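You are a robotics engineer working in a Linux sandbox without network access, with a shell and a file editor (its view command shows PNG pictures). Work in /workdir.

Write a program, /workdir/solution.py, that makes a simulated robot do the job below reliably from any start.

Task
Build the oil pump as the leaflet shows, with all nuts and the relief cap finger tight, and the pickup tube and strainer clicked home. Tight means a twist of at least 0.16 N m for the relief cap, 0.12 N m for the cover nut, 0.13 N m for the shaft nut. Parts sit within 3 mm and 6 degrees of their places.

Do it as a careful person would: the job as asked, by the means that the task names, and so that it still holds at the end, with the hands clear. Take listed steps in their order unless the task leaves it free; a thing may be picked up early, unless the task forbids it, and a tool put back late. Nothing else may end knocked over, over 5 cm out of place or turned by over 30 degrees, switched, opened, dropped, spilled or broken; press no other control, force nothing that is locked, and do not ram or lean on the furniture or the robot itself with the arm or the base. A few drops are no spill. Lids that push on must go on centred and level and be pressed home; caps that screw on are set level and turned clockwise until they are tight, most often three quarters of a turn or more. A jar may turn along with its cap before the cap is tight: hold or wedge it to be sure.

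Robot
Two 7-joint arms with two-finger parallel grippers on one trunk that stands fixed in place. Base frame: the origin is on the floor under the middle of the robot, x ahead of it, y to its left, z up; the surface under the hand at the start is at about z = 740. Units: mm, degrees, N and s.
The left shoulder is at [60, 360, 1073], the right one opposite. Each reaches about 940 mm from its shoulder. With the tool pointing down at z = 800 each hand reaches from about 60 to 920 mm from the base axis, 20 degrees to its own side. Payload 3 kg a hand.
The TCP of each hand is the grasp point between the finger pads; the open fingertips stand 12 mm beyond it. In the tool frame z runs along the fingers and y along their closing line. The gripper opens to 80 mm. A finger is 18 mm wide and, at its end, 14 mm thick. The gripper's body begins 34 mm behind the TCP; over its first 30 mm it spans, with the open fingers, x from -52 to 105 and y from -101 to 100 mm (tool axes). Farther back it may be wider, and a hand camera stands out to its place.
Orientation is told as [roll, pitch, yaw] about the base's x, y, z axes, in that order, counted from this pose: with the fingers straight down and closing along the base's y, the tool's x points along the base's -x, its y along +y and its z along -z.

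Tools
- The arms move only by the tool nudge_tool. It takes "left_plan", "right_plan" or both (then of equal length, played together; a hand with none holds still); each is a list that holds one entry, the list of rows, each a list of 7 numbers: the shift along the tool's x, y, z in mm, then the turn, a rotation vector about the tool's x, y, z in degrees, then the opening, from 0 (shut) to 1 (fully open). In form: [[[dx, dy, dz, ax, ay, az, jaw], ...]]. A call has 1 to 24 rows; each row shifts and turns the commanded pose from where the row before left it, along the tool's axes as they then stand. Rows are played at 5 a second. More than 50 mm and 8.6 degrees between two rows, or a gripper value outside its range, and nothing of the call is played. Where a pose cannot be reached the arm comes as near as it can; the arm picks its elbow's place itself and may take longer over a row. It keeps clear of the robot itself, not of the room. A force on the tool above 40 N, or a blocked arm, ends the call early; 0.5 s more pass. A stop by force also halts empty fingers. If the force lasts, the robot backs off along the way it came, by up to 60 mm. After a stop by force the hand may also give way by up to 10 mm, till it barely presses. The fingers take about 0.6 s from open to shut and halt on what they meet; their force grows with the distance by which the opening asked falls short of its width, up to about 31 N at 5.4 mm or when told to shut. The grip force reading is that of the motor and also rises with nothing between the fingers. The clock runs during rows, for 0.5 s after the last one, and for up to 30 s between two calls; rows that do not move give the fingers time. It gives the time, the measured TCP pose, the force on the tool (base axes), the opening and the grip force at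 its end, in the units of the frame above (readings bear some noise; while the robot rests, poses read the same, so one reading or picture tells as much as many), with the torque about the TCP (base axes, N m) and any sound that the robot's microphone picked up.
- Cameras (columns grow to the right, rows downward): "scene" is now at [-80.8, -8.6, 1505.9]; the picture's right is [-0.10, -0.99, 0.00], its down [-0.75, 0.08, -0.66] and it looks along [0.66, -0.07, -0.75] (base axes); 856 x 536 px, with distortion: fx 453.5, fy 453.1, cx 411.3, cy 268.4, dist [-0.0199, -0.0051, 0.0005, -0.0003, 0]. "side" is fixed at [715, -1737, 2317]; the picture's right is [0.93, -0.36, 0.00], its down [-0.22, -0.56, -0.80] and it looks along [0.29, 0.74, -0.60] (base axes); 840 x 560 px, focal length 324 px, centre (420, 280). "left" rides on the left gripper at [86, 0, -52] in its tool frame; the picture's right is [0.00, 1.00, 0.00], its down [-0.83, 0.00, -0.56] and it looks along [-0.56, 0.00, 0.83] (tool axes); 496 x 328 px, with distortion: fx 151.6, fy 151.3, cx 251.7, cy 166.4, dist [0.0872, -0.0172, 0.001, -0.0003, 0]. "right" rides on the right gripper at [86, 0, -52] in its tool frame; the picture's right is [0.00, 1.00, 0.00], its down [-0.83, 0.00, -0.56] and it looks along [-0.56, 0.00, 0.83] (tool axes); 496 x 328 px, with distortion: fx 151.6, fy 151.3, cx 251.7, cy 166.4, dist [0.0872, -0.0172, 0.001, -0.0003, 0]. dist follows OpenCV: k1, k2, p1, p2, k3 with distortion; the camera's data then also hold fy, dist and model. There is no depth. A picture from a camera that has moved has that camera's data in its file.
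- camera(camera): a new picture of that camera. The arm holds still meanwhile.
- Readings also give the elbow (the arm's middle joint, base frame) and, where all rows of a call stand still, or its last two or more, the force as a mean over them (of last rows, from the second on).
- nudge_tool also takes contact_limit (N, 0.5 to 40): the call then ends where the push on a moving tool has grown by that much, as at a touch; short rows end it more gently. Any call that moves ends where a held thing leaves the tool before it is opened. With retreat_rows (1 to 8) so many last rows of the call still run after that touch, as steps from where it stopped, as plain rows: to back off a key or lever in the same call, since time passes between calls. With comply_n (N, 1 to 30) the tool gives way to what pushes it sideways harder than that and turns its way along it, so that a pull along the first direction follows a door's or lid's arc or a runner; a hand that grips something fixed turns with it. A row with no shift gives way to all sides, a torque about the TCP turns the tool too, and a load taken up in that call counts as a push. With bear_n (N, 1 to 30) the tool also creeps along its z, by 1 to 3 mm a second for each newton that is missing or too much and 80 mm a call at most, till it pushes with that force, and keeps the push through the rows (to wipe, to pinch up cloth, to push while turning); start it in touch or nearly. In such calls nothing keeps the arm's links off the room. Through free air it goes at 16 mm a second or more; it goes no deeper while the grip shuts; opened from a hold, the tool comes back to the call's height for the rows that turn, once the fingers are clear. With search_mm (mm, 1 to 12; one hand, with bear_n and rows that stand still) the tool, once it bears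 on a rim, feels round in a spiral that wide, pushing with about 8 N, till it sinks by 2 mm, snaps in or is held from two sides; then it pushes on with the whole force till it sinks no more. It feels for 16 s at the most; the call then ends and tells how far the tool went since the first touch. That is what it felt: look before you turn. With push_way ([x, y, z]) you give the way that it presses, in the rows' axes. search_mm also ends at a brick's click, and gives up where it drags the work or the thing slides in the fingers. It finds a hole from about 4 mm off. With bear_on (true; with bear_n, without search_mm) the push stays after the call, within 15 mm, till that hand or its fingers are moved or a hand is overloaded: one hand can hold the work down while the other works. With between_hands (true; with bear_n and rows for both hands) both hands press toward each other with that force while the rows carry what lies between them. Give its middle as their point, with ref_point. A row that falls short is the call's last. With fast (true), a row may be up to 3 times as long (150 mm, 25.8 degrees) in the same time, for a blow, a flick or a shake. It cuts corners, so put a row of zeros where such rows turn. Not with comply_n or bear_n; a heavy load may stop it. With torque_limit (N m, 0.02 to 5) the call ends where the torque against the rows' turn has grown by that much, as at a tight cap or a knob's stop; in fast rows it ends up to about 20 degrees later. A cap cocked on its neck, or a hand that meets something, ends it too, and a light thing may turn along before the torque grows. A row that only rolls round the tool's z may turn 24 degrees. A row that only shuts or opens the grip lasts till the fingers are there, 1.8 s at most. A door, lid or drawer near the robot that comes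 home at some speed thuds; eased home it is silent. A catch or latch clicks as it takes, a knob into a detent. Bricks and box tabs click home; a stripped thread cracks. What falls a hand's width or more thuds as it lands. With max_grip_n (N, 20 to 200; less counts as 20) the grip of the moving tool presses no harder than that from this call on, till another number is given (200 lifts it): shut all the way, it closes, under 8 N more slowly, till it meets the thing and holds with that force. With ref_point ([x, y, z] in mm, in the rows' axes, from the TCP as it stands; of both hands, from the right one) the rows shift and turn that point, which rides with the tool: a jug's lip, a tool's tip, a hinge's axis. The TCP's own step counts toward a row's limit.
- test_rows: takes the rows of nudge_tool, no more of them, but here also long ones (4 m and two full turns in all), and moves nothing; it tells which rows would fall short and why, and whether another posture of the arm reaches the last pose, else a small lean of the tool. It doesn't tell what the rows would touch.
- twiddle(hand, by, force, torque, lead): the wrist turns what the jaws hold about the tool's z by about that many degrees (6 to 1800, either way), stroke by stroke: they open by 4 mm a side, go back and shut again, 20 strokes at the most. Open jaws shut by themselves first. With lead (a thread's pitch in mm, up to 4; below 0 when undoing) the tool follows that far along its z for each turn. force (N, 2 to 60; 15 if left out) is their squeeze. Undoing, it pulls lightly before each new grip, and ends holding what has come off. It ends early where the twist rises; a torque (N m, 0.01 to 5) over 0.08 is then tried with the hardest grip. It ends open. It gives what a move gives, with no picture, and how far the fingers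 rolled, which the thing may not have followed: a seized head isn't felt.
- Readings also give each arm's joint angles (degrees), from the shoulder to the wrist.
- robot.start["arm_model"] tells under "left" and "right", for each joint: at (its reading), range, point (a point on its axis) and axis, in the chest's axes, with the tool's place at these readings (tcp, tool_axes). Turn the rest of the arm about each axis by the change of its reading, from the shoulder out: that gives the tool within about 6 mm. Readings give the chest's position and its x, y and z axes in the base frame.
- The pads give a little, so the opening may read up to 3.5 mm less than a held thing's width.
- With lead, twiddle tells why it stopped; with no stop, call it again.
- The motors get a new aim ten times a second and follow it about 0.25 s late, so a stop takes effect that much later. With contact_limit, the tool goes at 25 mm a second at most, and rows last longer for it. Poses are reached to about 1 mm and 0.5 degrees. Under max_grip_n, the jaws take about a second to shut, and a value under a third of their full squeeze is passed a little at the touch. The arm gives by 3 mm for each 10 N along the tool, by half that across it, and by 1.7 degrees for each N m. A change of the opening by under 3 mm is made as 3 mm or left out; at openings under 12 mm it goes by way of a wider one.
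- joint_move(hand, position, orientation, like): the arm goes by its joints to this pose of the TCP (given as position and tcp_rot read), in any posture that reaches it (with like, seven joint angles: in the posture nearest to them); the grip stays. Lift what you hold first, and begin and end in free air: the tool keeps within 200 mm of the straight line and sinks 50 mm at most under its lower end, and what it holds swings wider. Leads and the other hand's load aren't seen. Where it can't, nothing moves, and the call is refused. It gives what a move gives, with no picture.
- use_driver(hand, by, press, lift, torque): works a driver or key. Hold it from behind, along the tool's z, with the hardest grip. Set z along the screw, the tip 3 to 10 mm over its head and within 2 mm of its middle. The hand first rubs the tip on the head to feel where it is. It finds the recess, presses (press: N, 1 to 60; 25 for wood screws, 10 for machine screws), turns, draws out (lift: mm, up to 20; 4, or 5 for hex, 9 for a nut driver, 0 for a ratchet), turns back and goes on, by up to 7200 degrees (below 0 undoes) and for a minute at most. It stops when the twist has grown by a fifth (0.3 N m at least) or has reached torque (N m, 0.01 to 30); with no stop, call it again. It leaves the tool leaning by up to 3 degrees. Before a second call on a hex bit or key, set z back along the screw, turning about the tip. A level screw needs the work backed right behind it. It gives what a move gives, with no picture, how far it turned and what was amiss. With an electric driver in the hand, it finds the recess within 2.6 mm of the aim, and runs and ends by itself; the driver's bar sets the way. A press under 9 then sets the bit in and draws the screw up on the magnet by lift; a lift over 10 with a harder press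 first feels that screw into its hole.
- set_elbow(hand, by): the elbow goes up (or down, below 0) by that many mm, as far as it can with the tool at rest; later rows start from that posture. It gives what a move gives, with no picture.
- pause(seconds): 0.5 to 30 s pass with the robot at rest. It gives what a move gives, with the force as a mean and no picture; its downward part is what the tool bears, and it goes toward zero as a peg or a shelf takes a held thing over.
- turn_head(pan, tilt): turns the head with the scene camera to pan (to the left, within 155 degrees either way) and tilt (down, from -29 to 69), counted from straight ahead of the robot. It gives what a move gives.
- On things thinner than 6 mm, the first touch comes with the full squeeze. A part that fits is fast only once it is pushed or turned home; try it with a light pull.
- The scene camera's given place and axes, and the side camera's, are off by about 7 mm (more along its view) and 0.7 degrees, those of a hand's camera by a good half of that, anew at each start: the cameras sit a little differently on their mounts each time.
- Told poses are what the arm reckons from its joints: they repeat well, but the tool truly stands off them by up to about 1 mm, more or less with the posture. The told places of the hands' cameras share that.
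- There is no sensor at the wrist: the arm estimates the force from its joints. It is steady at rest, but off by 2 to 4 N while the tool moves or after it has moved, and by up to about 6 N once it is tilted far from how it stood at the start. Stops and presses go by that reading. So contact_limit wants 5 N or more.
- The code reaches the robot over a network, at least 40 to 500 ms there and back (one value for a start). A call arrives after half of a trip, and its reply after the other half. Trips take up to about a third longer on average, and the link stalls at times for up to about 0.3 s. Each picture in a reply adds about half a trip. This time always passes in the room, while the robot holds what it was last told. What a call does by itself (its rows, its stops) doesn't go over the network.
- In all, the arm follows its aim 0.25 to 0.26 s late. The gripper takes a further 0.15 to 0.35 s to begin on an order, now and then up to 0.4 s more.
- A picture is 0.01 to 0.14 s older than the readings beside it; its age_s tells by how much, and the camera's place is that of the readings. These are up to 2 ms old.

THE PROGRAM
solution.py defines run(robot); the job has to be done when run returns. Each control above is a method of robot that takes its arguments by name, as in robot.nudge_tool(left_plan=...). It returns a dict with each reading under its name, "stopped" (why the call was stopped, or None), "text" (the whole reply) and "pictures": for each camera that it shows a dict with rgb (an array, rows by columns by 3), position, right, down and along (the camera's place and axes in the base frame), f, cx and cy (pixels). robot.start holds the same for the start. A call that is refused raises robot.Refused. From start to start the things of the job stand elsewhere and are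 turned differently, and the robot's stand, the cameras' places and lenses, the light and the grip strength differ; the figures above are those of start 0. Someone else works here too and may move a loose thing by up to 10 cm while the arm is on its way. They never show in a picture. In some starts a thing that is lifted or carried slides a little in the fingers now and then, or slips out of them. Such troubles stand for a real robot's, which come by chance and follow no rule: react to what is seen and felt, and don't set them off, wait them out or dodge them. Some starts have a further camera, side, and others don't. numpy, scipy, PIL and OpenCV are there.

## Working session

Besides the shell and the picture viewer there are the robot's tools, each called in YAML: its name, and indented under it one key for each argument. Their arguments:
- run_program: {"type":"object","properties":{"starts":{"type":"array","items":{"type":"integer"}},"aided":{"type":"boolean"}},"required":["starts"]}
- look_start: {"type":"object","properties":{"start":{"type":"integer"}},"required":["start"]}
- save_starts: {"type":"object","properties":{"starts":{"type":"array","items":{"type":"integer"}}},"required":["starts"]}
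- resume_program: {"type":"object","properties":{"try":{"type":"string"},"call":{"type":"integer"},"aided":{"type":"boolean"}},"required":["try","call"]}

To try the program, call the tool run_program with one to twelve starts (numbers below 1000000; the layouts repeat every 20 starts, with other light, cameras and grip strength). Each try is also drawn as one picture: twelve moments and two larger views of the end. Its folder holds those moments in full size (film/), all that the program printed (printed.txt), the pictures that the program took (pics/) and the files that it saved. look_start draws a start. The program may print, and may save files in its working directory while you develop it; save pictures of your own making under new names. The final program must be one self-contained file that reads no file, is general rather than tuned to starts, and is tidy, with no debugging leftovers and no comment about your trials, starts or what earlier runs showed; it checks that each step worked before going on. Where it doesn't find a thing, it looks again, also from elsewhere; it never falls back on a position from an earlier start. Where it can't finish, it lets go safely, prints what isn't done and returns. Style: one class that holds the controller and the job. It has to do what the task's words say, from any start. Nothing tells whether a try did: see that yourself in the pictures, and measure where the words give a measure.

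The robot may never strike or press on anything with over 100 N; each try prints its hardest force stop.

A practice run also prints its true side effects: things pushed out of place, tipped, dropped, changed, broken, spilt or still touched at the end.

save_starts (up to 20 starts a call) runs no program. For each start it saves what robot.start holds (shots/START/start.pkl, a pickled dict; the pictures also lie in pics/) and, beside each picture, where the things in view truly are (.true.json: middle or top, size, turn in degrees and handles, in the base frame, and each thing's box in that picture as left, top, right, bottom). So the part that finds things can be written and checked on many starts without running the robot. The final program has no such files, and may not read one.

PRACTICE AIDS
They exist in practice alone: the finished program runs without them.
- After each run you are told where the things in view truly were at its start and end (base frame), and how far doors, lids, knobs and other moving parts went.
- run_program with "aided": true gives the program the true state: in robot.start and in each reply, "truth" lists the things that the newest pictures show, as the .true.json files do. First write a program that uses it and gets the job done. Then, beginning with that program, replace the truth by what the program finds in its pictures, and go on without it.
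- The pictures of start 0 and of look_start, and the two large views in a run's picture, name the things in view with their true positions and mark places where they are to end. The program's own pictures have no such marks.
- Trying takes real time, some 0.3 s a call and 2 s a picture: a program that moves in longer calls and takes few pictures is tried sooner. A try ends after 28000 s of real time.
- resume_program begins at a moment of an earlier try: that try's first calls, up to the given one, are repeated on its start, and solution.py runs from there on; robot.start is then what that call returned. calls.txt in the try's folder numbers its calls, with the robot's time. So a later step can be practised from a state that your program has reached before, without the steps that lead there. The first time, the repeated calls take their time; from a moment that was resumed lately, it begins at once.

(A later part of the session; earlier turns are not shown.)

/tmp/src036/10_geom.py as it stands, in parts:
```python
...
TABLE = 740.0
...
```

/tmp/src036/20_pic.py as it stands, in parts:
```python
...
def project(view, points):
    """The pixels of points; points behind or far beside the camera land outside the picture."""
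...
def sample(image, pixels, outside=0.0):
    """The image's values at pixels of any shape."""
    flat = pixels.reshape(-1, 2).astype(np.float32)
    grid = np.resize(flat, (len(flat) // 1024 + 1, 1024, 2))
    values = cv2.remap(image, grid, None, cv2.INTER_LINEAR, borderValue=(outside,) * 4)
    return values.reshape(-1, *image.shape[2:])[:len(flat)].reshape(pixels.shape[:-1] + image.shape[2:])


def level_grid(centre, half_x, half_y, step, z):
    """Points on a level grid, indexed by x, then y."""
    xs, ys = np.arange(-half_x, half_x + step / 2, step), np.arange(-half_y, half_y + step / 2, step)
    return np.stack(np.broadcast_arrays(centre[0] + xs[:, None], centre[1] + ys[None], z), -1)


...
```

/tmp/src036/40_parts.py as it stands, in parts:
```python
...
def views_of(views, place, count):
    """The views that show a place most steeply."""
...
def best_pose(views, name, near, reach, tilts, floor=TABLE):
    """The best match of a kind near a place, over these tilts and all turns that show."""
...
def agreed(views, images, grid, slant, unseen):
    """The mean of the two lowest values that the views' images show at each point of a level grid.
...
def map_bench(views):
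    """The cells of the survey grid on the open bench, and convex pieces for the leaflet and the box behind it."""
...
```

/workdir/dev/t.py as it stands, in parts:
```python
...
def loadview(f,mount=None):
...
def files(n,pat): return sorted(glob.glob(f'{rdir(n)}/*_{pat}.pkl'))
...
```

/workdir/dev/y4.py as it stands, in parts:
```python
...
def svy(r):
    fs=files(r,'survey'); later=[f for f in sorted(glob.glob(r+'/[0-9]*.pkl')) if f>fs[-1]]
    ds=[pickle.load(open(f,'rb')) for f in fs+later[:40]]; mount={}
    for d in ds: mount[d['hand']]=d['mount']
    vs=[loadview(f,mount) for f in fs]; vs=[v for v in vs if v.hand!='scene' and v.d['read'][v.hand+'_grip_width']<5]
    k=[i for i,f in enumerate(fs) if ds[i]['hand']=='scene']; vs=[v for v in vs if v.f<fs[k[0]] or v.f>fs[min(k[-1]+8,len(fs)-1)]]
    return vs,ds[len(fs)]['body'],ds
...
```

View /workdir/v/a.png

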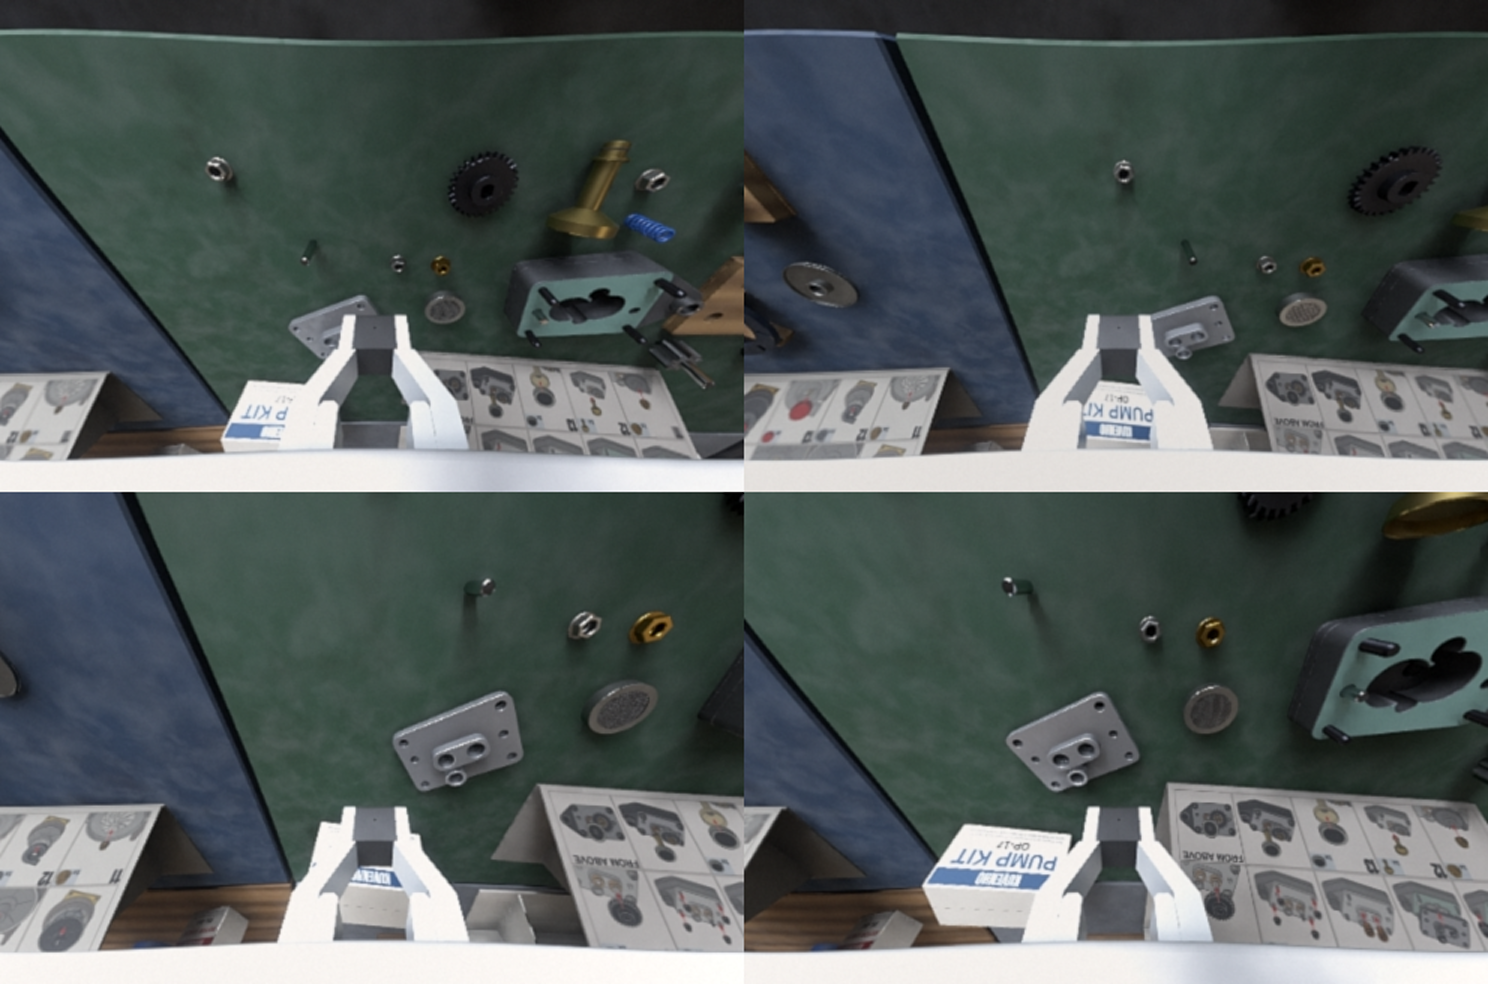

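```bash
cd /workdir; cat dev/y4.py; cat dev/base.py; cat dev/lay.py; cat src/45_close.py
```

```text
exec(open('/workdir/dev/t.py').read())
def svy(r):
    fs=files(r,'survey'); later=[f for f in sorted(glob.glob(r+'/[0-9]*.pkl')) if f>fs[-1]]
    ds=[pickle.load(open(f,'rb')) for f in fs+later[:40]]; mount={}
    for d in ds: mount[d['hand']]=d['mount']
    vs=[loadview(f,mount) for f in fs]; vs=[v for v in vs if v.hand!='scene' and v.d['read'][v.hand+'_grip_width']<5]
    k=[i for i,f in enumerate(fs) if ds[i]['hand']=='scene']; vs=[v for v in vs if v.f<fs[k[0]] or v.f>fs[min(k[-1]+8,len(fs)-1)]]
    return vs,ds[len(fs)]['body'],ds
if __name__=='__main__': pass
import numpy as np, cv2, pickle, json, time
from scipy.spatial.transform import Rotation as Rot
R0=np.diag([-1.,1.,-1.])
def rpy2R(r): return Rot.from_euler('xyz',r,degrees=True).as_matrix()@R0
def R2rpy(R): return Rot.from_matrix(R@R0).as_euler('xyz',degrees=True)
class Cam:
    def __init__(s,p):
        s.rgb=p.get('rgb'); s.c=np.array(p['position'],float)
        s.R=np.array([p['right'],p['down'],p['along']],float)
        s.K=np.array([[p['f'],0,p['cx']],[0,p.get('fy',p['f']),p['cy']],[0,0,1.]])
        s.d=np.array(p.get('dist',[0]*5),float)
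    def proj(s,P):
        P=np.asarray(P,float); q=(P-s.c)@s.R.T
        x=q[...,0]/q[...,2]; y=q[...,1]/q[...,2]; r=x*x+y*y; k1,k2,p1,p2,k3=s.d
        g=1+k1*r+k2*r*r+k3*r**3
        return np.stack([s.K[0,0]*(x*g+2*p1*x*y+p2*(r+2*x*x))+s.K[0,2],s.K[1,1]*(y*g+p1*(r+2*y*y)+2*p2*x*y)+s.K[1,2]],-1)
    def ray(s,uv):
        uv=np.asarray(uv,float); n=cv2.undistortPointsIter(uv.reshape(-1,1,2),s.K,s.d,None,None,(3,50,1e-9)).reshape(-1,2)
        return (np.c_[n,np.ones(len(n))]@s.R).reshape(uv.shape[:-1]+(3,))
    def onz(s,uv,z):
        d=s.ray(uv); return s.c+d*((z-s.c[2])/d[...,2])[...,None]
class Bot:
    def __init__(s,robot):
        s.r=robot; s.last=robot.start; s.jaw={'left':1.,'right':1.}; s.n=0; s.log=[]
    def pose(s,h): return np.array(s.last[h+'_position'],float),rpy2R(s.last[h+'_tcp_rot'])
    def call(s,name,**kw):
        t=time.time(); o=getattr(s.r,name)(**kw); s.n+=1
        if 'left_position' in o: s.last=o
        return o
    def rows(s,p,R,p1,R1,jaw,step=45,ang=8):
        rv=Rot.from_matrix(R.T@R1).as_rotvec(degrees=True)
        n=max(1,int(np.ceil(max(np.linalg.norm(p1-p)/step,np.linalg.norm(rv)/ang))))
        out=[];Rk=R;dR=Rot.from_rotvec(rv/n,degrees=True).as_matrix()
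        for k in range(n):
            out.append([*map(float,Rk.T@(p1-p)/n),*map(float,rv/n),float(jaw)]); Rk=Rk@dR
        return out
    def go(s,h,p1,R1=None,jaw=None,step=45,**kw):
        p,R=s.pose(h)
        if R1 is None: R1=R
        if np.shape(R1)==(3,): R1=rpy2R(R1)
        if jaw is not None: s.jaw[h]=jaw
        rows=s.rows(p,R,np.array(p1,float),R1,s.jaw[h],step)
        for k in range(0,len(rows),24):
            o=s.call('nudge_tool',**{h+'_plan':[rows[k:k+24]]},**kw)
            if o['stopped']: break
        print('   ',h,s.last[h+'_position'],s.last[h+'_tcp_rot'],s.last[h+'_contact_force'],s.last[h+'_moment'],s.last[h+'_grip_width'],'t',s.last['clock'])
        return o
    def keep(s,o,name):
        pickle.dump(o,open(name+'.pkl','wb'))
    def cam_to(s,h,c,rpy):
        R=rpy2R(rpy); return s.go(h,np.array(c,float)-R@np.array([86,0,-52.]),R)
    def snap(s,h,name):
        o=s.call('camera',camera=h); d=dict(o['pictures'][h]); d['tcp']=s.pose(h) if h!='scene' else None; d['truth']=o.get('truth'); d['read']={k:v for k,v in s.last.items() if k not in('pictures',)}
        pickle.dump(d,open(name+'.pkl','wb')); return d
exec(open('/workdir/dev/t.py').read())
LAY={**pickle.load(open('/workdir/dev/lay0.pkl','rb')),**pickle.load(open('/workdir/dev/lay1.pkl','rb'))}
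def job(n):
    L=LAY[n]; j=PumpBuilder(Record(start=pickle.load(open(glob.glob('/workdir/runs/020_start20/start.pkl')[0],'rb')))); j.body=L['body']; j.bench=L['bench']; j.loose=[unslim(p) for p in L['loose']]
    j.walls=[solid(L['walls'][0],3)]+[solid(b,15) for b in L['walls'][1:]]
    T=truths(n+20)
    for nm in('short gear','long gear'):
        t=[t for t in T if NM.get(t['name'])==nm][0]
        if t['tilt']<5: j.loose=[p for p in j.loose if p.name!=nm]+[make_part(nm,t['centre'],t['yaw'])]
    return j

# --------------------------------------------------------------------------- a part from close by

def cover_outline(z):
    holes = [hole(*place, z + 10, 5.7 if place in STUDS else 5.4, 12) for place in STUDS + DOWEL_HOLES]
    bores = [hole(*place, z + 22, 10.2) for place in (LONG_SHAFT, SHORT_SHAFT)] + [hole(*PORT, z + 24, 9.3)]
    return np.concatenate([rectangle(70, 52, z + 10, 10)] + holes + bores)


def best_of(views, parts, reach, seen=None):
    return max((match_part(views, part, reach, seen, 2.0) for part in parts), key=lambda part: part.score)


def variants(part, turns):
    return [make_part(part.name, middle_of(part), part.yaw + turn, part.tilt, part.floor) for turn in turns]


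def hexagon_yaw(view, part):
    """The turn of a nut, from how sharply the picture changes across the edges of its top."""
    yaws, share = np.arange(0.0, 60.0, 2.0), np.linspace(0.08, 0.92, 9)[:, None]
    corners = (part.kind.shape[1][0, 0] - 0.3) * heading(yaws[:, None] + np.arange(0, 361, 60))
    edges = corners[:, :-1, None] * (1 - share) + corners[:, 1:, None] * share
    pixels = project(view, along_axis(part, part.kind.height) + edges)
    along = pixels[:, :, -1:] - pixels[:, :, :1]
    along /= np.linalg.norm(along, axis=-1, keepdims=True)
    across, image = along[..., ::-1] * [1, -1], np.dstack([view.light, view.maps[part.kind.colour]])
    change = [sum(np.linalg.norm(sample(image, pixels + k * across + 0.6 * way)
                                 - sample(image, pixels + k * across - 0.6 * way), axis=-1) for k in (-0.6, 0, 0.6))
              for way in (across, along)]
    energy = (np.sqrt(change[0]) - np.sqrt(change[1])).sum((1, 2))
    return bearing(np.maximum(energy - np.median(energy), 0) ** 2 @ heading(6 * yaws)) / 6


def slot_pose(view, part):
    """The place and turn of the drive gear's slot."""
    def darkness(points):
        return -ramp(np.maximum(np.linalg.norm(points, axis=-1) - 7.4, np.abs(points[..., 1]) - 5.4), 0.4, -0.4)

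    grid = level_grid(part.foot, 16, 16, 0.4, part.foot[2] + part.kind.height - 0.5)
    image = sample(view.light, project(view, grid))
    return find_pattern(np.minimum(image, np.median(image)), grid, darkness, (10, 10), np.arange(0, 180, 1.5), 0.02)[0]


def match_edges(view, slopes, part, reach):
    """As match_part, by how well the picture's edges follow the silhouette; slopes holds its gradient's products."""
    pieces, middle = pieces_of(part), middle_of(part)
    low, shape = frame_round(view, pieces, 4)
    mask = cv2.GaussianBlur(silhouette(view, pieces, low, shape), (0, 0), 1.0)
    rim = np.abs(mask - 0.5) < 0.18
    angles = np.arctan2(*np.gradient(mask))[rim][::2]
    shifts = level_grid((0, 0), reach, reach, 0.6, 0.0).reshape(-1, 1, 3)
    pixels = np.argwhere(rim)[::2, ::-1] + low + project(view, middle + shifts) - project(view, middle)
    xx, xy, yy = np.moveaxis(sample(slopes, pixels), -1, 0)
    across = (xx - yy) * np.cos(2 * angles) + 2 * xy * np.sin(2 * angles)
    scores = (np.maximum(across, 0) / (xx + yy + 0.028 ** 2)).mean(1)
    return Record(**{**vars(part), "foot": part.foot + shifts[scores.argmax(), 0], "score": float(scores.max())})


def cap_pose(view, cap):
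    """The relief cap as it truly rests, which its colour does not tell; its edges and its black bore do."""
    def best(parts):
        return max((match_edges(view, slopes, part, 8) for part in parts), key=lambda part: part.score)

    dy, dx = np.gradient(np.log(cv2.GaussianBlur(view.rgb, (0, 0), 1.0) + 10), axis=(0, 1))
    slopes = cv2.GaussianBlur(np.dstack([product.mean(-1) for product in (dx * dx, dx * dy, dy * dy)]), (0, 0), 0.7)
    standing, lying, inverted = (best(make_part(cap.name, middle_of(cap), yaw, tilt, cap.floor)
                                      for yaw in range(0, 360 if tilt == 90 else 60, 6)) for tilt in (0, 90, 180))
    bore = level_grid(middle_of(inverted), 6, 6, 2.0, cap.floor + cap.kind.height)
    if lying.score > max(standing.score, inverted.score):
        found = best(variants(lying, range(-4, 5, 2)))
    elif np.median(sample(view.light, project(view, bore))) < -1.5:
        found = inverted
    else:
        found = refine(view, standing) if cap.tilt else cap
    return Record(**{**vars(found), "score": cap.score})


def cover_pose(views, pose, z, spread):
    """The pose of the cover with its foot at this height, and the share of its outline that was found."""
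    outline = cover_outline(z)
    return fit_outlines(views, [view.light for view in views], lambda pose: [outline_at(pose, outline)] * len(views),
                        pose, spread, (6, 4, 3, 2, 2), 0.1)


def covered_pose(view, body, reach, seats):
    """As gasket_pose, for a body that bears the cover and, on that, the parts of these seats."""
    if reach:
        grid = level_grid(body, reach + 90, reach + 90, 3.0, FACE + 10)
        rough = find_pattern(sample(view.maps["grey"], project(view, grid)), grid,
                             lambda points: 1.0 * (np.abs(points[..., :2]) < (70, 52)).all(-1), (85, 67),
                             body[2] + np.arange(-45, 46, 3), 0.1)
        body = rough[0]
    hide(view, [placed(body, piece) for seat in seats for piece in seat.pieces])
    return cover_pose([view], body, FACE + 0.2, (4, 4, 3))


def refine(view, part):
    """A part's exact place and turn from a picture taken close above it."""
    if part.tilt % 180:
        for step in (3.0, 1.0):
            part = best_of([view], variants(part, step * np.arange(-3, 4)), 8)
        return part
    seen = teeth(31, 32) if part.kind.period == 36 else None
    turns = np.arange(0, part.kind.period, 3.0 if seen else 2.0) if part.kind.period in (36, 60) else [0]
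    found = best_of([view], variants(part, turns), 8, seen)
    pose = np.array([*found.foot[:2], found.yaw])
    if "nut" in part.name:
        pose[2] = hexagon_yaw(view, found)
    elif part.name == "drive gear":
        pose = slot_pose(view, found)
    elif part.name == "cover":
        pose = max((cover_pose([view], pose + [0, 0, half], part.floor, (4, 4, 3)) for half in (0, 180)),
                   key=lambda fit: fit[1])[0]
    return Record(**{**vars(make_part(part.name, pose, pose[2], part.tilt, part.floor)), "score": found.score})


def recognise(view, part, beside):
    """As refine, but a part that matches poorly is also sought further off and lying otherwise, beside these pieces."""
    found = refine(view, part)
    if found.score > 0.8:
        return found
    hide(view, beside)
    trials = [best_pose([view], part.name, middle_of(part), 20, [tilt], part.floor)
              for tilt in {0, part.tilt, *fallen_tilts(part.name, part.floor)}]
    best = max(trials, key=lambda trial: trial.score + 0.1 * (trial.tilt == part.tilt))
    if best.tilt == part.tilt and apart(middle_of(best), middle_of(found)) < 4:
        return found
    best = refine(view, best)
    return best if best.score > found.score + 0.08 else found
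```

```bash
cd /workdir; cat dev/t.py; cat > dev/w1.py <<'E'
exec(open('/workdir/dev/y4.py').read().split("if __name__")[0])
r='/workdir/runs/037_start419'
vs,body,ds=svy(r); bench,walls=map_bench(vs)
fs=files(r,'search')
groups=[]; last=-9
for f in fs:
    n=int(f.split('/')[-1][:4])
    if n-last>5: groups.append([])
    groups[-1].append(f); last=n
P=np.array([633,-439,782.])
for g in [groups[1][:4],groups[1][4:]]+groups[2:6]:
    V=[loadview(f) for f in g]
    print(g[0][-16:],len(g))
    for h in (32,40,42,45):
        grid=level_grid(P,10,10,2.0,TABLE+h)
        a=agreed(V,[v.maps['grey'] for v in V],grid,55,0); print('  h',h,a.max().round(2),cv2.GaussianBlur(a.astype(np.float32),(0,0),0.8).max().round(2),end='')
    near=views_of(V,P,6)
    print('  each',[round(float(sample(v.maps['grey'],project(v,level_grid(P,4,4,1.,782))).max()),2) for v in near], 'match',round(best_pose(near,'dowel',P,12,(0,)).score,2))
E
python dev/w1.py
```

```text
import glob,pickle,sys,time
_s=''.join(open(f).read() for f in sorted(glob.glob('/workdir/src/[1-8]*.py'))); open('/tmp/all.py','w').write(_s); exec(compile(_s,'/tmp/all.py','exec'))
np.set_printoptions(precision=2,suppress=True,linewidth=200)
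def ld(n,name): return pickle.load(open(glob.glob(f'/workdir/runs/02[01]_start{n}/{name}.pkl')[0],'rb'))
def V(d): return add_colour_maps(make_view(d,d['tcp'][1] if d.get('tcp') else None))
def tbody(T):
    t=[t for t in T if t['name']=='oil pump body'][0]; return np.r_[np.array(t['centre'][:2])-23.4*heading(t['yaw'])[:2],t['yaw']]
def mont(ims,cols,out='/workdir/v/a.png'):
    ims=[np.clip(i*255 if i.ndim==2 else i,0,255).astype(np.uint8) for i in ims]; ims=[i[...,None].repeat(3,2) if i.ndim==2 else i for i in ims]
    while len(ims)%cols: ims.append(ims[0]*0)
    cv2.imwrite(out,np.vstack([np.hstack(ims[j:j+cols]) for j in range(0,len(ims),cols)])[...,::-1])
def gam(rgb,g=.7): return 255*(np.clip(rgb,0,255)/255)**g
CAL=pickle.load(open('/workdir/dev/cal.pkl','rb'))
def survey(n,ks=range(9)):
    vs=[]
    for h in 'lr':
        for k in ks:
            d=ld(n,f's{h}{k}'); v=V(d); v.tcp=d['tcp'][0]; remount(v,CAL[n,h][0]); hide_gripper(v,80); vs.append(v)
    return vs
def truths(n):
    T={}
    for nm in ['sc0']+[f's{h}{k}' for h in 'lr' for k in range(9)]:
        for t in ld(n,nm)['truth']: T[t['name'],round(t['centre'][0]/8),round(t['centre'][1]/8)]=t
    o=[]
    for t in T.values():
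        if not any(u['name']==t['name'] and apart(u['centre'],t['centre'])<5 for u in o): o.append(t)
    return o
def top(im): return im[::-1,::-1]
NM={'long-shaft gear':'long gear','short-shaft gear':'short gear','relief plunger':'plunger','relief spring':'spring','flanged bush':'bush','pump cover':'cover'}
def show(v,p,half=30,k=4,pieces=None,mp=None,dots=None):
    u=project(v,middle_of(p) if hasattr(p,'kind') else p); M=np.array([[k,0,half*k-k*u[0]],[0,k,half*k-k*u[1]]]); sz=(int(2*half*k),)*2
    im=gam(cv2.warpAffine(v.rgb if mp is None else mp[...,None].repeat(3,2)*255,M,sz,flags=cv2.INTER_CUBIC)).astype(np.uint8).copy()
    if hasattr(p,'kind'):
        for pc in pieces_of(p,pieces):
            q=project(v,pc)*k+M[:,2]; cv2.polylines(im,[cv2.convexHull((q*16).astype(np.int32))],True,(255,0,0),1,cv2.LINE_AA,4)
    if dots is not None:
        for q in project(v,dots)*k+M[:,2]:
            if np.abs(q).max()<5000: cv2.circle(im,(int(q[0]*16),int(q[1]*16)),16,(255,255,0),-1,cv2.LINE_AA,4)
    return top(im)
import os
def unslim(p): return p and Record(**{k:v for k,v in p.items() if k!='colour'},kind=KINDS[p['name']])
def rdir(n): return sorted(glob.glob(f'/workdir/runs/*_start{n}'))[-1] if isinstance(n,int) else n
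def loadview(f,mount=None):
    d=pickle.load(open(f,'rb')); h=d['hand']
    if h=='scene': v=add_colour_maps(make_view(d)); v.d=d; v.hand=h; return v
    r=d['read']; ro=r[h+'_tcp_rot']; v=make_view(d,tool_axes(ro[2],ro[1],ro[0])); v.tcp=np.array(r[h+'_position'],float); v.hand=h
    remount(v,d['mount'] if mount is None else mount[h]); ld_=unslim(d['held']); hide_gripper(v,r[h+'_grip_width'],pieces_of(ld_) if ld_ else ()); v.d=d; v.f=f
    add_colour_maps(v)
    for p in d['loose']:
        if p['name']=='rack': discount_rack(v,unslim(p))
    return v
def files(n,pat): return sorted(glob.glob(f'{rdir(n)}/*_{pat}.pkl'))
NM.update({'pickup tube':'tube','pickup strainer':'strainer'})
RUNS=sorted(glob.glob('/workdir/runs/02[23]_start*'))
def closeups(names=None,runs=None):
    for r in runs or RUNS:
        for f in files(r,'nadir*'):
            k=int(os.path.basename(f).split('nadir')[1].split('_')[0]); nm=f.split('_')[-1][:-4].replace('-',' ')
            if names and nm not in names or not files(r,f'hover{k}_*'): continue
            v=loadview(f); u=loadview(files(r,f'hover{k}_*')[0]); p=unslim(v.d['loose'][k])
            T=[t for t in v.d['truth']+u.d['truth'] if p.name in NM.get(t['name'],t['name']) and apart(t['centre'],middle_of(p))<12]
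            yield r[-2:],p,v,u,(T[0] if T else None)
/0168_search.pkl 4
  h 32 0.74 0.37  h 40 1.0 0.9  h 42 0.99 0.81  h 45 0.8 0.42  each [1.0, 1.0, 1.0, 1.0] match 0.75
/0177_search.pkl 72
  h 32 0.0 0.0  h 40 0.5 0.39  h 42 0.44 0.3  h 45 0.02 0.01  each [1.0, 1.0, 1.0, 1.0, 1.0, 1.0] match 0.78
/0337_search.pkl 24
  h 32 0.06 0.03  h 40 0.88 0.76  h 42 0.89 0.72  h 45 0.52 0.42  each [1.0, 1.0, 1.0] match 0.79
/0390_search.pkl 72
  h 32 0.0 0.0  h 40 0.44 0.34  h 42 0.44 0.29  h 45 0.03 0.01  each [1.0, 1.0, 1.0, 1.0, 1.0, 1.0] match 0.78
/0547_search.pkl 48
  h 32 0.0 0.0  h 40 0.26 0.2  h 42 0.27 0.2  h 45 0.06 0.02  each [1.0, 1.0, 1.0, 1.0, 1.0, 1.0] match 0.69
/0660_search.pkl 72
  h 32 0.0 0.0  h 40 0.53 0.37  h 42 0.41 0.25  h 45 0.07 0.03  each [1.0, 1.0, 1.0, 1.0, 1.0, 1.0] match 0.77
```

```bash
cd /workdir; grep -n "^> \(plan\|inspect\|body\|across\)" runs/037_start414/log.txt | tail -42 | cut -c1-150; cat src/60_plan.py
```

```text
691:> plan right direct 1.4 [677, -283, 764, 130, 0, 0] [518, -20, 836, 182, 0, 0] 200
698:> across [42, 100, 858] True
699:> body [517.0, -38.0, 272.5] 
720:> inspect shaft nut 0.87 [-0.7, 0.7, 0.0] 
721:> plan left direct 3.2 [449, 101, 756, -30, 0, 0] [516, -20, 848, 37, 0, 0] 240
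728:> across [-120, -37, 858] True
731:> body [517.8, -37.7, 272.5] 
781:> inspect tube 0.63 [-1.8, 3.2, 0.0] 
782:> plan left RELAY 9.0 [765, 88, 771, 23, 0, -12] [660, -85, 771, -90, 0, 0] 0
795:> body [516.7, -37.8, 272.3] 
799:> inspect tube 0.64 [-4.8, 0.1, 0.0] 
800:> plan right RELAY 7.6 [655, -85, 771, 85, 0, 12] [660, -85, 771, 90, 0, 0] 0
811:> body [517.4, -38.0, 272.5] 
815:> inspect tube 0.64 [-3.2, -0.2, 0.0] 
816:> plan right RELAY 7.7 [656, -86, 771, 83, -5, 12] [660, -85, 771, 90, -5, 0] 0
827:> body [517.2, -38.0, 272.6] 
832:> inspect tube 0.63 [-2.7, 0.0, 0.0] 
833:> plan right RELAY 7.7 [656, -85, 771, 83, -5, 12] [660, -85, 771, 90, -5, 0] 0
844:> body [517.5, -37.9, 272.7] 
848:> inspect tube 0.66 [-3.7, 0.0, 0.0] 
849:> plan right RELAY 7.7 [655, -85, 771, 83, -5, 12] [660, -85, 771, 90, -5, 0] 0
861:> body [517.3, -37.8, 272.7] 
865:> inspect tube 0.65 [-2.7, -0.4, 0.0] 
866:> plan right RELAY 7.7 [657, -86, 771, 84, -5, 12] [660, -85, 771, 90, -5, 0] 0
877:> body [517.2, -37.9, 272.7] 
881:> inspect tube 0.63 [-5.4, -1.0, 0.0] 
882:> plan right RELAY 7.7 [653, -86, 771, 82, -5, 12] [660, -85, 771, 90, -5, 0] 0
896:> body [517.4, -37.8, 272.7] 
900:> inspect tube 0.64 [0.3, -0.3, 0.0] 
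901:> plan right RELAY 7.7 [660, -86, 771, 85, -5, 12] [660, -85, 771, 90, -5, 0] 0
912:> body [517.2, -38.0, 272.8] 
916:> inspect tube 0.65 [-3.0, -0.3, 0.0] 
917:> plan right RELAY 7.7 [657, -86, 771, 84, -5, 12] [660, -85, 771, 90, -5, 0] 0
928:> body [517.1, -38.0, 272.9] 
932:> inspect tube 0.66 [-3.0, -0.7, 0.0] 
933:> plan right RELAY 7.7 [656, -86, 771, 83, -5, 12] [660, -85, 771, 90, -5, 0] 0
945:> body [517.3, -38.0, 272.6] 
949:> inspect tube 0.64 [2.9, -0.8, 0.0] 
950:> plan right direct 3.7 [664, -89, 769, -88, 55, 0] [551, -53, 872, 103, -22, 0] 0
979:> body [516.2, -38.5, 272.2] 
983:> inspect strainer 0.65 [-0.3, -0.1, 0.0] 
984:> plan right direct 3.8 [505, -525, 754, 80, 0, 0] [550, -52, 877, 82, 0, 0] 0

# --------------------------------------------------------------------------- where the parts go

def seat(name, place, foot, entry, top=None, period=10, sweeps=(0,), keyed=0.0, drop=0.0, thread=0.0, twist=0.0,
         clicks=False):
    """A part's place in the body's frame.

    foot, entry, top: the heights of its foot when it is home, where the fit begins and over all that it must pass.
    period: the turn between two ways to put it in. sweeps: the clockwise turns for which the hand wants room.
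    keyed: the height of its foot at which it goes further only if it is turned the right way.
    drop: how far it sinks by itself. thread: how far it is screwed down, to a twist (N m).
    """
    pieces = [piece + [*place, foot] for piece in KINDS[name].shape]
    return Record(name=name, place=place, foot=foot, entry=entry, top=top or entry, period=period, sweeps=sweeps,
                  keyed=keyed, drop=drop, thread=thread, twist=twist, clicks=clicks, pieces=pieces)


PITCH = 1.5
BULKY = ("cover", "tube", "strainer")  # in the hand, these hide the pump from its camera
SCREWED = {"period": 5, "sweeps": (240, 180, 120, 60)}
SEATS = [
    *(seat("dowel", place, 754, FACE) for place in DOWEL_HOLES),
    seat("short gear", SHORT_SHAFT, 745, 772.3, FACE),
    seat("long gear", LONG_SHAFT, 745, 772.3, FACE, sweeps=(50,), keyed=769),
    seat("plunger", RELIEF, 744, 790.1, drop=30),
    seat("spring", RELIEF, 770, 790.1),
    seat("relief cap", RELIEF, 781, 790.1, 806, thread=6.0, twist=0.16, **SCREWED),
    seat("cover", (0, 0), 780.5, 803, 845, period=360, drop=8),
    seat("bush", LONG_SHAFT, 786, 830, 845),
    seat("bush", SHORT_SHAFT, 786, 811),
    *(seat("cover nut", place, 790.4, 803, thread=8.6, twist=0.12, **SCREWED) for place in STUDS),
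    seat("drive gear", LONG_SHAFT, 812, 845, sweeps=(200,), keyed=830),
    seat("shaft nut", LONG_SHAFT, 831.6, 845, thread=9.4, twist=0.13, **SCREWED),
    seat("tube", PORT, 791, 808, 822, clicks=True),
    seat("strainer", PORT, 863, 873, clicks=True),
]


def top_of(part):
    return np.vstack(pieces_of(part))[:, 2].max()


def grip(lean, pose, opening, rough=False):
    """A way to take a part; lean is its cost. A rough one is good for nothing but to move the part elsewhere."""
    return Record(lean=lean, pick=pose, opening=opening, rough=rough)


def grips(part):
    """The proper ways to take a part, each with a cost for its lean or for missing a nut's flats."""
    yaws = turns_to(part.yaw + part.kind.across, part.kind.flats)
    if part.tilt % 180:
        leans = itertools.product(range(-30, 56, 5), (0, -12, 12, -24, 24))
        ways = [((pitch / 40) ** 2 + abs(roll) / 4, pose) for pitch, roll in leans for yaw in turns_to(part.yaw, 180)
                for pose in [grip_pose(part, yaw, pitch, roll)] if bite(in_hand(part, pose)) > 2.5]
    elif part.tilt:
        ways = [((pitch / 40) ** 2, grip_pose(part, yaw, pitch)) for pitch in range(-29, 56, 6) for yaw in yaws]
    else:
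        skews = (0, 15, 30, 45) if part.kind.flats == 60 else (0,)
        leans = itertools.product((0, -8, 8, -16, 16, -26, 26), (0, -5, 5), skews)
        ways = [(0.3 * abs(pitch) + 1.5 * abs(roll) + 9 * (skew > 0), grip_pose(part, yaw + skew, pitch, roll))
                for pitch, roll, skew in leans for yaw in yaws]
    return [grip(lean, pose, part.kind.opening) for lean, pose in ways]


def rough_grips(part, spare):
    """Ways to get some hold of a part from any side, with the fingers open by so much more than they must be."""
    points, ways = skin(pieces_of(part), 2.5), []
    for skew, pitch, off in itertools.product(range(-180, 180, 15), (0, -13, 13, -26, 26, -40, 40), (0, -6, 6)):
        axes = tool_axes(part.yaw + skew, pitch)
        centre = points.mean(0) + off * heading(part.yaw + skew)
        own = (points - centre) @ about_z(part.yaw + skew)
        across = own[np.abs(own[:, 0]) < 11 + abs(pitch) / 3, 1]
        opening = np.ptp(across) + spare
        place = centre + axes[:, 1] * (across.max() + across.min()) / 2
        place[2] = max(part.floor + 1.5 + np.abs(axes[2]) @ [9, 0, 12], top_of(part) - 27)
        place[:2] += axes[:2, 2] / axes[2, 2] * np.clip(place[2] - centre[2], 0, 12)
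        cost = 10 + abs(pitch) / 10 + abs(off) / 3 + 2 * abs(np.sin(np.radians(2 * skew)))
        if opening < 80:
            ways += [grip(cost, pose_at(place, yaw, pitch), opening, True) for yaw in turns_to(part.yaw + skew, 360)]
    return ways


def usable(hands, ways, solids):
    """Those of these ways to take a part for which one of the hands has the reach and the room."""
    return [way for way in ways if any(crowding(gripper_points(way.opening), way.pick, solids[hand]) < np.inf
                                       for hand in hands if strain(hand, way.pick) < np.inf)]


def awkwardness(part, solids):
    """How hard it is for either hand to take a part; infinite where neither can. solids gives each hand's obstacles."""
    least = np.inf
    for way, hand in itertools.product(sorted(grips(part), key=lambda way: way.lean), HANDS):
        if way.lean + 0.5 < least and strain(hand, way.pick) < np.inf:
            least = min(least, way.lean + crowding(gripper_points(way.opening), way.pick, solids[hand]))
    return least


def in_hand(part, pose):
    """A part in the frame of a tool that has taken it at a pose; the pads set it along and midway between them."""
    own = axes_of(pose).T @ part.axes
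    up = own[:, 2] * [1, 0, 1] / np.linalg.norm(own[::2, 2])
    ahead = np.cross(np.cross(up, UP) if part.tilt else own[:, 1], up)
    ahead /= np.linalg.norm(ahead)
    axes = np.column_stack([ahead, np.cross(up, ahead), up])
    hold = axes_of(pose).T @ (part.foot + part.axes @ part.kind.hold - pose[:3]) * [1, 0, 1]
    return Record(**{**vars(part), "foot": hold - axes @ part.kind.hold, "axes": axes},
                  width=part.kind.width, release=part.kind.release)


def taken(part, way):
    """A part in the frame of the tool that has taken it; in a rough grip it is as it lay."""
    if not way.rough:
        return in_hand(part, way.pick)
    own = {"foot": (part.foot - way.pick[:3]) @ axes_of(way.pick), "axes": axes_of(way.pick).T @ part.axes}
    return Record(**{**vars(part), **own}, width=9.0, release=way.opening)


def bite(held):
    """How far the pads reach past the axis of a part that they have taken as it lay."""
    return np.abs(held.axes[:, 0]) @ [9, 0, 12] - held.axes[:, 0] @ held.foot


def put_pose(held, goal):
    """The tool's pose that brings a held part to a goal."""
    axes = goal.axes @ held.axes.T
    return pose_with(goal.foot - axes @ held.foot, axes)


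def swivel(pose, pivot, yaw):
    """A pose turned to another yaw about the upright through a pivot."""
    return pose_at(pivot + about_z(yaw - pose[3]) @ (pose[:3] - pivot), yaw, *pose[4:])


def put_near(held, goal, yaw):
    """The tool's pose, of about this yaw, that brings a held part to a goal."""
    put = put_pose(held, goal)
    return swivel(put, middle_of(goal), yaw + wrap(put[3] - yaw, goal.period))


def goal_for(part, period=10, sweeps=(0,), lean=58.5, gap=1.5):
    """Where a part is to be put, but for whole periods of turn, with the tool's most lean and least gap there."""
    return Record(**vars(part), period=period, sweeps=sweeps, most_lean=lean, least_gap=gap)


def righting(part):
    """The tilt at which a fallen part is let go, so that it settles one stage nearer to how it is fitted from."""
    if part.tilt == 180:
        return 108
    if part.name == "tube":
        return part.kind.lies[0]
    if part.tilt == 0 or "gear" in part.name:
        return 0
    return round(bearing([part.kind.height / 2, part.kind.shape[0][0, 0]]) / 2)


def goals_at(name, spot, tilt):
    """The ways in which a part can be put on a spot of the bench at a tilt."""
    if tilt == 0 and name != "cover":
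        return [goal_for(make_part(name, spot))]
    return [goal_for(make_part(name, spot, yaw, tilt), 360) for yaw in (180, 135, 225, 90, 270, 0)]


def best_put(hand, held, goal, solids, known):
    """The cost, the pose and the sweep of the best way to bring a held part to a goal; known caches the crowding."""
    first, best = put_pose(held, goal), (np.inf, None, 0)
    if np.abs(first[4:]).max() > goal.most_lean:
        return best
    points = np.vstack([gripper_points(held.release), finger_points(held.width)])
    poses, costs = [swivel(first, middle_of(goal), yaw) for yaw in turns_to(first[3], goal.period)], []
    for pose in poses:
        cost, key = strain(hand, pose), tuple(np.rint(pose))
        if cost < np.inf and key not in known:
            known[key] = crowding(points, pose, solids, goal.least_gap)
        costs.append(cost + known.get(key, 0.0) + (abs(pose[4]) / 40) ** 2)
    for sweep in goal.sweeps:
        count = sweep // goal.period
        for last in range(count, len(poses)):
            cost = max(costs[last - count:last + 1]) + 120 / (sweep or np.inf)
            best = min(best, (cost, poses[last], sweep), key=lambda way: way[0])
    return best


def plan_move(hands, part, ways, goal, solids):
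    """The best of these ways to take a part and bring it to a goal, or None. solids gives each hand's obstacles."""
    picks = [(way.lean + strain(hand, way.pick), hand, way) for way in ways for hand in hands]
    own, best, known = [solid(piece, -3) for piece in pieces_of(part)], Record(cost=np.inf), {}
    for cost, hand, way in sorted(picks, key=lambda pick: pick[0]):
        if cost >= best.cost:
            break
        cost += crowding(gripper_points(way.opening), way.pick, solids[hand])
        if cost < best.cost and crowding(HAND_SKIN, way.pick, own) < np.inf:
            more, put, sweep = best_put(hand, taken(part, way), goal, solids[hand], known)
            cost += more + (0 if put is None else abs(put[3] - way.pick[3]) / 600)
            if cost < best.cost:
                best = Record(**vars(way), cost=cost, part=part, hand=hand, put=put, sweep=sweep, goal=goal)
    return best if best.cost < np.inf else None


def leads_on(goal, home, solids):
    """Whether a part that is put at a goal on the bench can be taken further from there."""
    if goal.tilt not in (0, *goal.kind.lies):
        return True
    if righting(goal) < goal.tilt:
        steps = goals_at(goal.name, middle_of(goal), righting(goal))
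        return any(plan_move(HANDS, goal, grips(goal), step, solids) for step in steps)
    onward = plan_move(HANDS, goal, grips(goal), home, solids)
    return onward is not None and onward.lean <= 2


def bracing(holder, shaft, yaw, solids):
    """How one hand's shut fingertips, from this yaw, keep the drive gear from turning while the other turns the nut.

    The hands lean apart, so that their wrists have room. Gives the cost and the poses at which both begin.
    """
    turner, axes = HANDS[holder == "left"], tool_axes(yaw, -58)
    brace = pose_at(at_height(shaft, 822) - 33 * heading(yaw) - 12 * axes[:, 2], yaw, -58)
    start = pose_at(at_height(shaft, 850), wrap(yaw + 180) + 30, -20)
    cost = strain(holder, brace)
    cost += sum(crowding(HAND_SKIN, shifted(brace, -back * axes[:, 2]), solids) for back in (0, 25))
    solids = solids + [hull(piece @ axes.T + brace[:3]) for piece in HAND_PIECES + finger_pieces(0)]
    cost += max(strain(turner, pose) + crowding(gripper_points(33), pose, solids)
                for pose in (yawed(start, -turn) for turn in (0, 30, 60)))
    return Record(cost=cost + abs(abs(yaw) - 90) / 10, holder=holder, turner=turner, brace=brace, start=start)
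```

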